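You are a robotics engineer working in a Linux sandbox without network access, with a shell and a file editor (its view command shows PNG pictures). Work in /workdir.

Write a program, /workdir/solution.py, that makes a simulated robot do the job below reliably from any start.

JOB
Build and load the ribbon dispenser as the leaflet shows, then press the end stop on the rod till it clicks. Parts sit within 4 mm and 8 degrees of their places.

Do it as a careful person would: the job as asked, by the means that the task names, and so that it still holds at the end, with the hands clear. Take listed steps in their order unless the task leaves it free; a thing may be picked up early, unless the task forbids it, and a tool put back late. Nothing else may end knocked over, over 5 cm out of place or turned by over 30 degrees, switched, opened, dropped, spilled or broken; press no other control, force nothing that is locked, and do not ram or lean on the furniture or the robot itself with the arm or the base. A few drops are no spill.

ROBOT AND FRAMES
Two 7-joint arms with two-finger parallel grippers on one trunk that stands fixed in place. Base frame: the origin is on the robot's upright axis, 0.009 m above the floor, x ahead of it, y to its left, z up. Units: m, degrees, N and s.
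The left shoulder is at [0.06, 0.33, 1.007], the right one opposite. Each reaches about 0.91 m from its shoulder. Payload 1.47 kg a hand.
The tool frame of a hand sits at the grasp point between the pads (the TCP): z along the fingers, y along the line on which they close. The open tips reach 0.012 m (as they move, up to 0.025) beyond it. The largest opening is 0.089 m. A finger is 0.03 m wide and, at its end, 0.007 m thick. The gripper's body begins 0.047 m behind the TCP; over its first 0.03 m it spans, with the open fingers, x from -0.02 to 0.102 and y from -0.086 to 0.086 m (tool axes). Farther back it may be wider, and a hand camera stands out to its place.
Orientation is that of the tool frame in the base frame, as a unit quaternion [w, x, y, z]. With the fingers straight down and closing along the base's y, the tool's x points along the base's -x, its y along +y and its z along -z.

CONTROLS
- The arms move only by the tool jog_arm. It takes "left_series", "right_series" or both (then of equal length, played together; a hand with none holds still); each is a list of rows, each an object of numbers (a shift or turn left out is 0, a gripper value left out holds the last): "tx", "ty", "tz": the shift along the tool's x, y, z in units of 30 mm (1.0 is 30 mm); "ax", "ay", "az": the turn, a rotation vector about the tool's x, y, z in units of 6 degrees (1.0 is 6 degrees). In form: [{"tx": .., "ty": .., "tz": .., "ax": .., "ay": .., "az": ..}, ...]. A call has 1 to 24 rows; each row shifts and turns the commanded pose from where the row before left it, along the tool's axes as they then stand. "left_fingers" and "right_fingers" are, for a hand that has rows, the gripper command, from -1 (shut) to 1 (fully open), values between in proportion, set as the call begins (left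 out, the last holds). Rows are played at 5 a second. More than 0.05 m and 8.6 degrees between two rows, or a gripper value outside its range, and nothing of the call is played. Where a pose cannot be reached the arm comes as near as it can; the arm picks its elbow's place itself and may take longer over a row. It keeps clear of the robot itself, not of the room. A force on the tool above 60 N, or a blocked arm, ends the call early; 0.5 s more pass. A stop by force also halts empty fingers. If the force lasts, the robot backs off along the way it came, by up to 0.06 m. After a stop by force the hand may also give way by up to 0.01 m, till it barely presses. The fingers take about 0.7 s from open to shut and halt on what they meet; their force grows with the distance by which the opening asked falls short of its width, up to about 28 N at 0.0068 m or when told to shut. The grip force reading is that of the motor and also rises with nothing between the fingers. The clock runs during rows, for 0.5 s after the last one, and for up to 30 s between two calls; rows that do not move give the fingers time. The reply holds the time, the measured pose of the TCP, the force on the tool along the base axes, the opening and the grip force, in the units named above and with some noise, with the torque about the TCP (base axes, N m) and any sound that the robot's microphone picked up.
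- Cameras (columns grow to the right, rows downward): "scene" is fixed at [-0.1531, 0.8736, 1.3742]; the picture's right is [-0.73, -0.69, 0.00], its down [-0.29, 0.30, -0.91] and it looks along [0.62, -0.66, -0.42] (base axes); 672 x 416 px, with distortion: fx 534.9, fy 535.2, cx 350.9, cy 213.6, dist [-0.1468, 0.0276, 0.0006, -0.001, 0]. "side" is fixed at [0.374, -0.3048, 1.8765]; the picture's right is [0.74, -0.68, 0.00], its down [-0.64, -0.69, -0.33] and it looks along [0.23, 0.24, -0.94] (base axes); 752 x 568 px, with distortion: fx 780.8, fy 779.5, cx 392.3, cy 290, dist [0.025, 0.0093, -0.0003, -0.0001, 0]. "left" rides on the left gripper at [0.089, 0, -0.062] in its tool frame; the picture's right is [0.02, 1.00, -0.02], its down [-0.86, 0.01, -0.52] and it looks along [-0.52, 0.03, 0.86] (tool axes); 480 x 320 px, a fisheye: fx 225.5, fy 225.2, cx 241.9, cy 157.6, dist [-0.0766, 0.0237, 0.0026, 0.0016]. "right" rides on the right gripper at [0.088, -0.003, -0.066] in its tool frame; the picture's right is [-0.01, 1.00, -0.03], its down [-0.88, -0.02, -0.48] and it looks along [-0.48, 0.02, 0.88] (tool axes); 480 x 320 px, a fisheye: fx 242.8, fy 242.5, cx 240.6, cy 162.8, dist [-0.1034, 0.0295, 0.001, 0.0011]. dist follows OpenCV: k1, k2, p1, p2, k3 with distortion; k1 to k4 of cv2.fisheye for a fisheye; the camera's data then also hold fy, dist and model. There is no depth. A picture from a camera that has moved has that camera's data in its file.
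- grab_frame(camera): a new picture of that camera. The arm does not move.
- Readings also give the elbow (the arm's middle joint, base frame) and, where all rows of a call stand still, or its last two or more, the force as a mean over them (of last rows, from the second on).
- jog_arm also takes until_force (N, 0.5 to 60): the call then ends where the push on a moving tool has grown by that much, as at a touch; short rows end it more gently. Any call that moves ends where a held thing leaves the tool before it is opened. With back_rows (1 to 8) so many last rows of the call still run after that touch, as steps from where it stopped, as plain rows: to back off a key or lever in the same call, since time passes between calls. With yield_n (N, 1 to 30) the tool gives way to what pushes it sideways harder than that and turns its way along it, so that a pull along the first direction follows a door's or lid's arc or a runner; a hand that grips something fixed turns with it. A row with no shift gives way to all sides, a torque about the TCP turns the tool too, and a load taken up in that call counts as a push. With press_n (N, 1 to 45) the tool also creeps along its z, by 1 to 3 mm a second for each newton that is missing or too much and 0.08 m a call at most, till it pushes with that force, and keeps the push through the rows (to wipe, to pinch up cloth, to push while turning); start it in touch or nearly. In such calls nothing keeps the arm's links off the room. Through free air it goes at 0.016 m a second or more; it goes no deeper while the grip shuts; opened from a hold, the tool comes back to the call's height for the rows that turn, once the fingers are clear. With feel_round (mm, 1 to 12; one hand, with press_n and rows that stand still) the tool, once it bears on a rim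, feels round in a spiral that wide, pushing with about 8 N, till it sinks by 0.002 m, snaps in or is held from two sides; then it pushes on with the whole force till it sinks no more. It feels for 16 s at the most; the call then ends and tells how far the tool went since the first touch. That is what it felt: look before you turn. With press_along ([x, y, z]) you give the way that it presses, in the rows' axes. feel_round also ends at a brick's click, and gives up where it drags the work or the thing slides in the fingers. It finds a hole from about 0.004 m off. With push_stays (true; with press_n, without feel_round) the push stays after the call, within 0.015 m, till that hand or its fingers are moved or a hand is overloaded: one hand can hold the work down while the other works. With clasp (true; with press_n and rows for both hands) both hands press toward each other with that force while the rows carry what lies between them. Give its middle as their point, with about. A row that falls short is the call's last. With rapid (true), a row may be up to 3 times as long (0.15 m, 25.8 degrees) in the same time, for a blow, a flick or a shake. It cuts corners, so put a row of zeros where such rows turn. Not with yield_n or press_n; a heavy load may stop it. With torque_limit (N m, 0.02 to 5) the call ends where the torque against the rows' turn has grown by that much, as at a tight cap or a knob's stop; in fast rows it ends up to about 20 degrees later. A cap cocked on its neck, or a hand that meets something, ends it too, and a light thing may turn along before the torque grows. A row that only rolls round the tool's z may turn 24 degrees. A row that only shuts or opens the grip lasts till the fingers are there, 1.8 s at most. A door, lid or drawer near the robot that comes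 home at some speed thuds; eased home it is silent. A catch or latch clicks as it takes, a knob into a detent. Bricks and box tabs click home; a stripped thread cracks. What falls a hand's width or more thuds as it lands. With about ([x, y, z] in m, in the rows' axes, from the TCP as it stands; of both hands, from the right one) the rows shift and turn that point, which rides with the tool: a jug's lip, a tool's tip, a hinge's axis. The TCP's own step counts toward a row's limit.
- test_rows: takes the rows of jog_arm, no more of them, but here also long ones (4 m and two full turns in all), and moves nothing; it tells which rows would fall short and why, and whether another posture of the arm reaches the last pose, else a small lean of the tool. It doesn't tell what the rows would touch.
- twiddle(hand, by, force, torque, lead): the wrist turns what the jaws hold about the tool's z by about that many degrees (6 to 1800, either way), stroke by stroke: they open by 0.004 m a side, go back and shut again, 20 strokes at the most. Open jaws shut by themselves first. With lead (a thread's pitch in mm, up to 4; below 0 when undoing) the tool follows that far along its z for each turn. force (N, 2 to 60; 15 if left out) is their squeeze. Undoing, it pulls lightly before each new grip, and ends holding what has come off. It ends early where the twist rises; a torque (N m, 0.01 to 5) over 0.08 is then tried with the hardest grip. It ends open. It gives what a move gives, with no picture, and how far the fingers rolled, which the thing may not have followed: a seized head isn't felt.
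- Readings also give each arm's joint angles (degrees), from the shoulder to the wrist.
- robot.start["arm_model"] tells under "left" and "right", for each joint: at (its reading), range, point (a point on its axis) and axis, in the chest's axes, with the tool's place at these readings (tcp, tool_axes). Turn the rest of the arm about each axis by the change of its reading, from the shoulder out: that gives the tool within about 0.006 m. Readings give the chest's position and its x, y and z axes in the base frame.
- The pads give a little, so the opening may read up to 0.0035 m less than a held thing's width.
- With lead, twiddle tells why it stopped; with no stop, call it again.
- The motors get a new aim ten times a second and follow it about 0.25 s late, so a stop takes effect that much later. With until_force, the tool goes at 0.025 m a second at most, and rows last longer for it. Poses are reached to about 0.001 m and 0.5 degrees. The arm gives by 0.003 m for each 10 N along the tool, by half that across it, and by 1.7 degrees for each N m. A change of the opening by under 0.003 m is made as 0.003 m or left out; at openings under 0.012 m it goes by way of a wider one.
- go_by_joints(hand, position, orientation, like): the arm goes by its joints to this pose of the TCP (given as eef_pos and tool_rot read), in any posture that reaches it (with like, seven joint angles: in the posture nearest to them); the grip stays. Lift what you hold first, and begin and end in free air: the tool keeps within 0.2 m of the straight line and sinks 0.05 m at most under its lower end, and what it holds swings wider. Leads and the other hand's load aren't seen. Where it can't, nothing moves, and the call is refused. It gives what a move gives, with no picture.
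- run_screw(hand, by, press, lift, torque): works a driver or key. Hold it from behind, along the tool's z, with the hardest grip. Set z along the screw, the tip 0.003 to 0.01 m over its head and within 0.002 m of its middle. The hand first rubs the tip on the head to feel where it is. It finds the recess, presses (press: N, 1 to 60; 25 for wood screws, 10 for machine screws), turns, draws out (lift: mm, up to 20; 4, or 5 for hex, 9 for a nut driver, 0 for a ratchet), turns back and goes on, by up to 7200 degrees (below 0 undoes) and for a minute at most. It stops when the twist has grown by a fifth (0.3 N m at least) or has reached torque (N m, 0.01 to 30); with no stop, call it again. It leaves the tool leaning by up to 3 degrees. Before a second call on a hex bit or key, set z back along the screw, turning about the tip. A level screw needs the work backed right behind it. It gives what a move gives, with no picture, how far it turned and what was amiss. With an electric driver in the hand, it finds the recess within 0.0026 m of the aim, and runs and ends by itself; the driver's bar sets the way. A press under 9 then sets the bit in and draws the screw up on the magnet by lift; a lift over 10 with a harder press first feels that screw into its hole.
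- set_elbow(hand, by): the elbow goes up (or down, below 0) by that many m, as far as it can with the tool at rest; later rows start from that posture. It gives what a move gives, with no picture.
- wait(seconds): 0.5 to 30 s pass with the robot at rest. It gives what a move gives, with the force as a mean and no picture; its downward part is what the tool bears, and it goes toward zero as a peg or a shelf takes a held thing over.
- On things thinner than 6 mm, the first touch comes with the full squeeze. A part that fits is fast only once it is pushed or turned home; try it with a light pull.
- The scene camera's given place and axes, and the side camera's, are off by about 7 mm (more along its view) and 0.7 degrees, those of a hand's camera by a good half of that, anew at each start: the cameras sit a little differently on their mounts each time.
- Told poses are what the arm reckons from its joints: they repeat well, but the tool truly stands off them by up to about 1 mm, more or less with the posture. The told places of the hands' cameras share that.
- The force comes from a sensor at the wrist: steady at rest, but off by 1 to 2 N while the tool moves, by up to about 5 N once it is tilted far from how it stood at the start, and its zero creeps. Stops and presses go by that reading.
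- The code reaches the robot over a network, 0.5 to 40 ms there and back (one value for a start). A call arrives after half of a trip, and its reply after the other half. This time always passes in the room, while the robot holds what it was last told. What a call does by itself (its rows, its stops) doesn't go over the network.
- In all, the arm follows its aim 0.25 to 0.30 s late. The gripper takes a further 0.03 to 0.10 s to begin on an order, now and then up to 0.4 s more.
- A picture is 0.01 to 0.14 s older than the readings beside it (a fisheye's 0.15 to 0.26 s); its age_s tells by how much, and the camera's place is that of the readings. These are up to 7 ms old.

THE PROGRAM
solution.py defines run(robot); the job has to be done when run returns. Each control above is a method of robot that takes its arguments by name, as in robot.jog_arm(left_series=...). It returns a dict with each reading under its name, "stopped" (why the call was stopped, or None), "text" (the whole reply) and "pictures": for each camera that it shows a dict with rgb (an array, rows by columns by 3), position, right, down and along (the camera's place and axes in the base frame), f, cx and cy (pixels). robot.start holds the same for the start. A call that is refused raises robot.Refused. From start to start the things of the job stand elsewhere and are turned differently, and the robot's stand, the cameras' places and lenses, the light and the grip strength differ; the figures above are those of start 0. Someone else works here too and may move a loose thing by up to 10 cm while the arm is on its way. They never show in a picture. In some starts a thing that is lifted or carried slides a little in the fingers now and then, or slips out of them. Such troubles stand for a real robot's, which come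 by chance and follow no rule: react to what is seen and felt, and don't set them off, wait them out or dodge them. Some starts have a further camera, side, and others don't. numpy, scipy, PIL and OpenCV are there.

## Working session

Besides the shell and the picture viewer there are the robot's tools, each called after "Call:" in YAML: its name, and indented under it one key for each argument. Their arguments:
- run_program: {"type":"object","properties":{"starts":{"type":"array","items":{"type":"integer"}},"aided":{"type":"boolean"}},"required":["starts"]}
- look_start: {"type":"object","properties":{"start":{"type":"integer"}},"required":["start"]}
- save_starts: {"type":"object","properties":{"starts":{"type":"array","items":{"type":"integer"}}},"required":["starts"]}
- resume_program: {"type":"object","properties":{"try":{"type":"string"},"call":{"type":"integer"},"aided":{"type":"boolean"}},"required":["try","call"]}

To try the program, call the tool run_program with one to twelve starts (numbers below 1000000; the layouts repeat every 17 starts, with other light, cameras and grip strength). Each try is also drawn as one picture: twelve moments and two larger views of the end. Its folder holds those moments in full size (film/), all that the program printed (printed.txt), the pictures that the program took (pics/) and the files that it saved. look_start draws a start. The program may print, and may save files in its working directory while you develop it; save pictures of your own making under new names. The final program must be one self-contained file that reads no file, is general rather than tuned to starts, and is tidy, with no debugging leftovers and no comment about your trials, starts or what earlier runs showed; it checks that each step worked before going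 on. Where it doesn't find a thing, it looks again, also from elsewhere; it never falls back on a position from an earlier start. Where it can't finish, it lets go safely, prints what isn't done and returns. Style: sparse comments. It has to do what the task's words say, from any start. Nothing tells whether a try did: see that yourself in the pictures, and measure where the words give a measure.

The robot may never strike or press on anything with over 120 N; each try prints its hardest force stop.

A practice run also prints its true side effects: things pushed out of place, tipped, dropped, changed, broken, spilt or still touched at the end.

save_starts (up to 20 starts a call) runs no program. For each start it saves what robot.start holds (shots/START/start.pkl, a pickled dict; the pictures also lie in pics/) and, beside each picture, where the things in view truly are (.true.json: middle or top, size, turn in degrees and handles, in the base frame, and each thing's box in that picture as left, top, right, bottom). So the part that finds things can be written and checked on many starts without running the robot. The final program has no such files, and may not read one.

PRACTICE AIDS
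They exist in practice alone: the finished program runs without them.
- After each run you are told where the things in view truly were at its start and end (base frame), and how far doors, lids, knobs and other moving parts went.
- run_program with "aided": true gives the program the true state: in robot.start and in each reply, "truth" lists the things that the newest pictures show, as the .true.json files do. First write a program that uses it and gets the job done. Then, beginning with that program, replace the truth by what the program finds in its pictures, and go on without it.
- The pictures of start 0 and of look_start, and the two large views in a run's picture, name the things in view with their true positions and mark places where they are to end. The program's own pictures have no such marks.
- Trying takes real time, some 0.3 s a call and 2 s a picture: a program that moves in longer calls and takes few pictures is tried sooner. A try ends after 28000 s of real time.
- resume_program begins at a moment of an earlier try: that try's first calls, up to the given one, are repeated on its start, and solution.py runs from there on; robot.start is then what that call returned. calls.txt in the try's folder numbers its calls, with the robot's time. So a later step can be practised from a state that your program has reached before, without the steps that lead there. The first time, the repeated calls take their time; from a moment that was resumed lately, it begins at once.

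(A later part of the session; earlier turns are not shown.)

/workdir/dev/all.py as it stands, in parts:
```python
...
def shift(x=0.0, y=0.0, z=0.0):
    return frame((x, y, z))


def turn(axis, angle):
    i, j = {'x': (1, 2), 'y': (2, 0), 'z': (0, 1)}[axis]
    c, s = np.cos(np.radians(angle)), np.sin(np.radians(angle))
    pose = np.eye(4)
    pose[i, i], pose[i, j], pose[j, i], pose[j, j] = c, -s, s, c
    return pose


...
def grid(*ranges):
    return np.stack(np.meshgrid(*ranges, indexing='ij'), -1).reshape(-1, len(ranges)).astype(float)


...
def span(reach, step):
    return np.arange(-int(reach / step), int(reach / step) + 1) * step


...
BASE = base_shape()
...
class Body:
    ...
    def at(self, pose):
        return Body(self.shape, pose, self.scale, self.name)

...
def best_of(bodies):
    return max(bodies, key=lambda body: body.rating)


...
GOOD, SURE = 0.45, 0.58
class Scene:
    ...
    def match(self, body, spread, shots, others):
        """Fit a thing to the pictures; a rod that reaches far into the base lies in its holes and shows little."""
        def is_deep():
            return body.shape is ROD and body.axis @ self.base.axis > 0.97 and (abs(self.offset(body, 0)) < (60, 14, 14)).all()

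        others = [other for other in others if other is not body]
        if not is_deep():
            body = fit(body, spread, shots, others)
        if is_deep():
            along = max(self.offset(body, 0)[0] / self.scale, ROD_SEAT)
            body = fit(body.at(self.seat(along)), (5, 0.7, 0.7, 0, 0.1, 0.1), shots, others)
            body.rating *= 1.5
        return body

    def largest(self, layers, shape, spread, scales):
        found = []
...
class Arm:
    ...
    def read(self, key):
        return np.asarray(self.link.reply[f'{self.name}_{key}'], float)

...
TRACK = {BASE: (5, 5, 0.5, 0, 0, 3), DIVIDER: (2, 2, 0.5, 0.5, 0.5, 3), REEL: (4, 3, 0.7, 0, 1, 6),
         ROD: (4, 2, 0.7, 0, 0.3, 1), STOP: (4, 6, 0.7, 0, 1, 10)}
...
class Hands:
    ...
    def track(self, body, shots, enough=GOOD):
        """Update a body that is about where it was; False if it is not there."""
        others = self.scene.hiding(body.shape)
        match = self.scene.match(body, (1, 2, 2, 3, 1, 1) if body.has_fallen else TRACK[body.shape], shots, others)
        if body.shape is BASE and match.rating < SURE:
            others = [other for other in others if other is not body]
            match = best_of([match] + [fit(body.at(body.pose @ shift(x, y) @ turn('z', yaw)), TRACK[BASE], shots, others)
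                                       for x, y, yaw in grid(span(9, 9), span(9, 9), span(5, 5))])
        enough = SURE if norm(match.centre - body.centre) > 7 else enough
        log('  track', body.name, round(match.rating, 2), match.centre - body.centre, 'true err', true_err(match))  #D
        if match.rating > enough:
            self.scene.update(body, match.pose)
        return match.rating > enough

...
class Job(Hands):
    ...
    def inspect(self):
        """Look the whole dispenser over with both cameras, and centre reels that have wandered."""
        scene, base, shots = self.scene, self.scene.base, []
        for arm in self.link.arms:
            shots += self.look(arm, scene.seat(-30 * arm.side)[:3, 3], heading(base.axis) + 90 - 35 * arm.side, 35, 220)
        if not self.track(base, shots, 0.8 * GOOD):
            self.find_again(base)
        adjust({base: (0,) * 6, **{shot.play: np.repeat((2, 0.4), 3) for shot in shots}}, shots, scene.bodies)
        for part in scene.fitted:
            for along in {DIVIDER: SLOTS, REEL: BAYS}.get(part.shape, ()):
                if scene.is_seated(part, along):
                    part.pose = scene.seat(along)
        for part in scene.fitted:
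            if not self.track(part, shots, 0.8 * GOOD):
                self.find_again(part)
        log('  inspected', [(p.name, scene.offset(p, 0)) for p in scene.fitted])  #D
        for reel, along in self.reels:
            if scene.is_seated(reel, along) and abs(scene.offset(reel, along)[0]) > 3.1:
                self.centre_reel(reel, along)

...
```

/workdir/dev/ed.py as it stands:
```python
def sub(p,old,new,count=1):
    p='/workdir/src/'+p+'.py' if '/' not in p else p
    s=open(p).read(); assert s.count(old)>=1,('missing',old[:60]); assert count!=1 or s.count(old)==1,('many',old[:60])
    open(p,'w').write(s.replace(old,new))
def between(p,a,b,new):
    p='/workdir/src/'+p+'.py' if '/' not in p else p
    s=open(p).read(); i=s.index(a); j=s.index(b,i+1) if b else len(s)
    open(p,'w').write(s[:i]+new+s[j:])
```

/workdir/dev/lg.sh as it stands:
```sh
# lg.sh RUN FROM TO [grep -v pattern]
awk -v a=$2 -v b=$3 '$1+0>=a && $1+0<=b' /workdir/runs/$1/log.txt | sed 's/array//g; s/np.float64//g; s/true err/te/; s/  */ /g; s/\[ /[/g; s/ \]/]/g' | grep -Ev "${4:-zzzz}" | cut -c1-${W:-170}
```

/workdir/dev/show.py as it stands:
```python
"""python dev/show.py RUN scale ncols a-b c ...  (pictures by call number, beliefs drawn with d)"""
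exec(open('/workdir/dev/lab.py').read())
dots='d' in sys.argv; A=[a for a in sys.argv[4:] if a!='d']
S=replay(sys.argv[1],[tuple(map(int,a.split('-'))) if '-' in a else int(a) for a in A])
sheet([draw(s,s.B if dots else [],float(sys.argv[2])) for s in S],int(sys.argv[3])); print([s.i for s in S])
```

View /workdir/v/a.png

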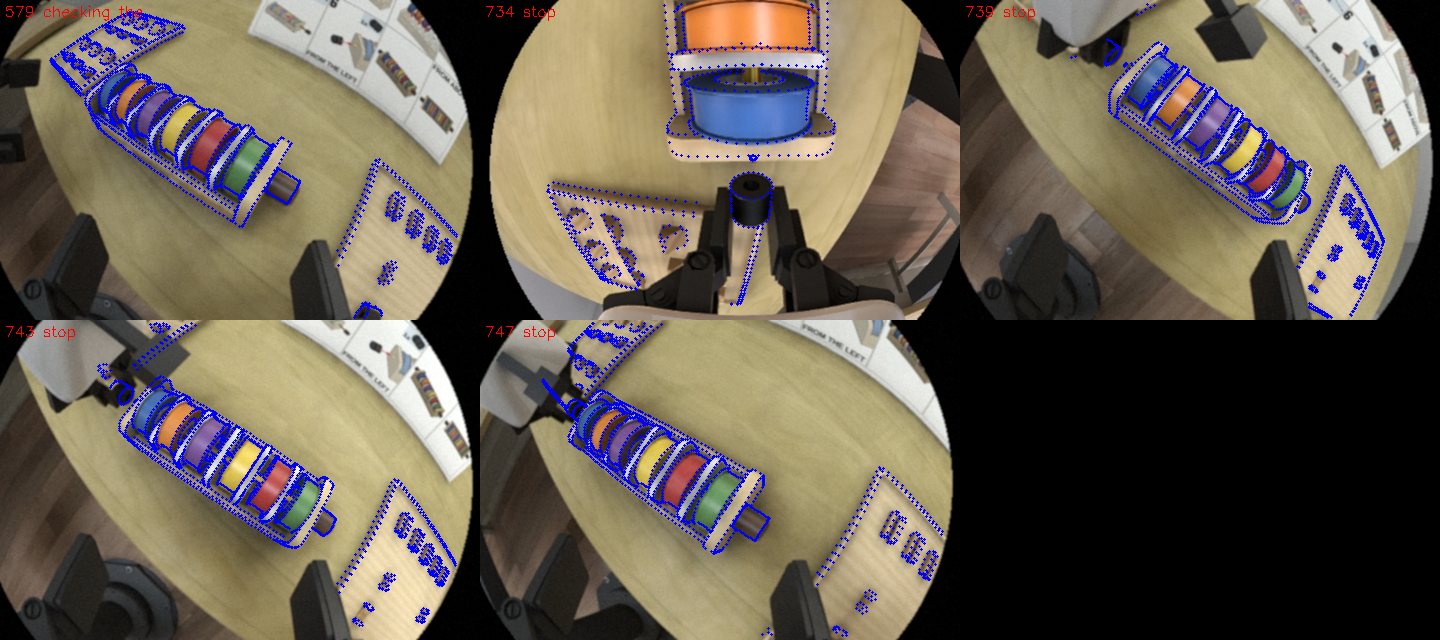

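```bash
cd /workdir; cat > /tmp/e12.py <<'E'
exec(open('/workdir/dev/ed.py').read())
sub('50_scene','''"""Fit a thing to the pictures; a rod that reaches far into the base lies in its holes and shows little."""''','''"""Fit a thing to the pictures, allowing for how little shows of a loaded base and of a threaded rod."""''')
sub('50_scene','''            body.rating *= 1.5
''','''            body.rating *= 1.5
        if body.shape is BASE:
            body.rating *= 1 + len(self.fitted) / 45
''')
between('80_hands','        if body.shape is BASE and match.rating < SURE:','        enough = SURE','''        if body.shape is BASE and match.rating < 1.2 * SURE:
            others = [other for other in others if other is not body]
            guesses = [body.at(body.pose @ shift(x, y) @ turn('z', yaw)) for x, y, yaw in grid(span(27, 9), span(9, 9), span(5, 5))]
            match = best_of([match] + [self.scene.match(guess, TRACK[BASE], shots, others) for guess in guesses])
''')
sub('90_job','> 3.1:','> 2.7:')
sub('90_job','if not self.track(base, shots, 0.8 * GOOD):','if not self.track(base, shots):')
E
python /tmp/e12.py; grep -E "track (stop|divider|rod) 0\.([0-3]|4[0-4]?)[0-9]? " runs/02[346]_*/log.txt | sed 's/runs.//; s/.log.txt//; s/  */ /g' | awk '$4<0.45' | cut -c1-100; W=150 bash dev/lg.sh 026_start65 80 125 xxx; python dev/show.py 026_start65 1.0 3 89 100-108 d
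```

```text
023_start40:615 track stop 0.28 [-3.4 0.9 -0.5] true err [ 0.1 -14.3 3.1]
023_start42:94 track divider 0.44 [-0.2 -0.1 -0.5] true err [ 0.1 0.5 -0.4]
023_start42:590 track stop 0.36 [1.1 0.2 2. ] true err [-2.1 0.3 6.8]
023_start47:484 track divider 0.44 [ 1.2 0.1 -0.3] true err [-2.1 0.2 -0.2]
023_start47:608 track stop 0.06 [-1.5 4.6 -0.2] true err [ -34.7 3.8 -119.2]
023_start48:526 track divider 0.44 [ 2.2 -1.5 -0.5] true err [-0.7 -1.8 -0.3]
023_start48:526 track divider 0.43 [ 2.4 -0.1 -0.9] true err [-1. 0. -0.7]
023_start48:594 track stop 0.33 [0.2 0.1 3.7] true err [ 1.1 -1.7 4.3]
024_start52:539 track divider 0.29 [-1.8 2.4 0.3] true err [-4.1 7.6 0.9]
024_start52:738 track rod 0.39 [-1.7 -2.3 -0.8] true err [-40.7 302. 17.3]
024_start57:601 track divider 0.43 [-1.5 1.8 0.3] true err [ 0.5 3.9 -0.8]
024_start57:606 track divider 0.41 [-0.8 2.3 0.2] true err [-0.3 6.2 -0.5]
024_start59:304 track divider 0.18 [ 3. 1.3 -1.6] true err [ 3. 2.6 -0.8]
024_start62:611 track stop 0.42 [-2.7 0.1 -0.2] true err [-2. 1.6 2.6]
026_start52:519 track stop 0.34 [-1.6 -1.9 -0.2] true err [-2.4 -1. -1. ]
026_start52:727 track stop 0.29 [-3.4 -1.3 -0.1] true err [-2. 6.3 1. ]
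026_start55:519 track divider 0.42 [-0.4 -0.5 -0.3] true err [-2.8 -1.1 -1.7]
026_start55:695 track stop 0.23 [ 4.4 4.7 -0. ] true err [ 2.2 -8.5 -1.2]
81 fingers 0.83 [0.1 -0.4 -0.]
81 fingers 0.85 [-0. 0. -0.]
81 scene 722.3 0.999 [0. 0.8 0.2] [0.21, 0.23, 0.31] 4054
81 order ['blue', 'orange', 'yellow', 'purple', 'red', 'green'] True
81 red [0.8, 0.4] [-0.5 1. 0.1] -0.01
81 orange [0.67, 0.36] [0.2 0.1 1.4] 0.0
81 yellow [0.75, 0.39] [-0.8 1.1 0.4] 0.01
81 green [0.69, 0.31] [0.2 0.9 1.1] 0.01
81 blue [0.82, 0.4] [0.1 1.2 0.5] -0.0
81 purple [0.69, 0.39] [-1.1 0.7 1.1] -0.0
81 divider [0.72, 0.71] [0.5 0.2 -0.8] -0.0
81 divider [0.71, 0.71] [-0.3 0.7 -0.4] 0.01
81 divider [0.71, 0.7] [-0.2 0.4 -0.5] 0.0
81 divider [0.7, 0.67] [-0.3 0.6 -0.4] 0.0
81 divider [0.67, 0.28] [-0.4 0.9 -0.6] 0.01
81 rod [0.84] [-0.1 0.9 -0.9] -0.0
81 stop [0.64] [0.7 -1. -0.8] 0.03
81 == setting the base
85 track base 0.7 [0.3 -0.8 -0.4] te [0.4 -0. -0.2]
85 mark base (0, 35.5, 19) right 0.38283902406692505
85 place [(0.93, ([620., -65.]), -90), (0.95, ([620., -45.]), -90)] now [687.4 -45. 722.] -91 inf
85 place [(0.93, ([620., -65.]), -90), (0.95, ([620., -45.]), -90)] now [687.4 -45. 722.] -91 inf
85 take base right 1.55 w 71 yaw 89 90 tilt roll [10. 0.] [620. -65. 722.3]
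90 track base 0.82 [-0.5 -0.3 0.] te [-0.2 -0.3 -0.1]
93 down [2.4 0.3 -12.7 -0.1 -0. -0.] True
94 TROUBLE the fingers met something beside the base 
95 == finding the base
109 review base [(0.73, ([760.6, -55.4, 722.2]), 0.0), (0.18, ([692.3, -50.7, 722.]), 0.0)]
123 review base [(0.75, ([760.5, -55.5, 722.3]), 0.0), (0.18, ([691.9, -49.9, 721.4]), 0.0)]
123 found 0.75 [760.5 -55.5 722.3] [-0.1 -1. 0.] [-0.5 0.5 0.2]
123 == setting the base
[100, 105]
```

View /workdir/v/a.png

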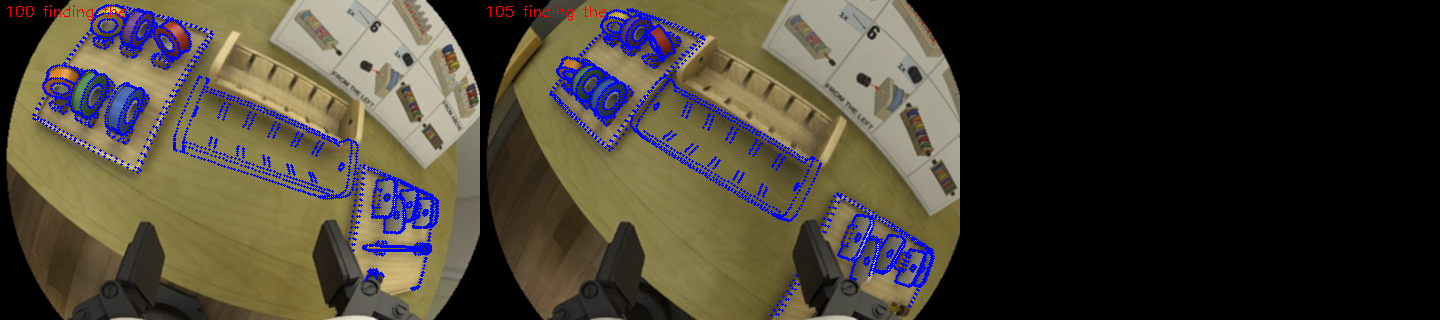

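```bash
cd /workdir && cat dev/build.sh && bash dev/build.sh && wc -l solution.py src/*.py && ls runs | tail -8
```

```text
cd /workdir
if [ "$1" = final ]; then cat src/*.py | grep -v '#D$' > solution.py; else cat src/*.py dev/rec.py $1 > solution.py; fi
python -m py_compile solution.py && wc -l solution.py
2203 solution.py
  2203 solution.py
    79 src/10_geom.py
   223 src/20_shapes.py
   111 src/30_camera.py
    63 src/35_calib.py
    57 src/40_fit.py
   165 src/45_find.py
   195 src/50_scene.py
    72 src/55_read.py
   213 src/60_arm.py
   214 src/70_plan.py
   316 src/80_hands.py
   436 src/90_job.py
  4347 total
024_start62
025_start52
026_start52
026_start55
026_start57
026_start63
026_start64
026_start65
```

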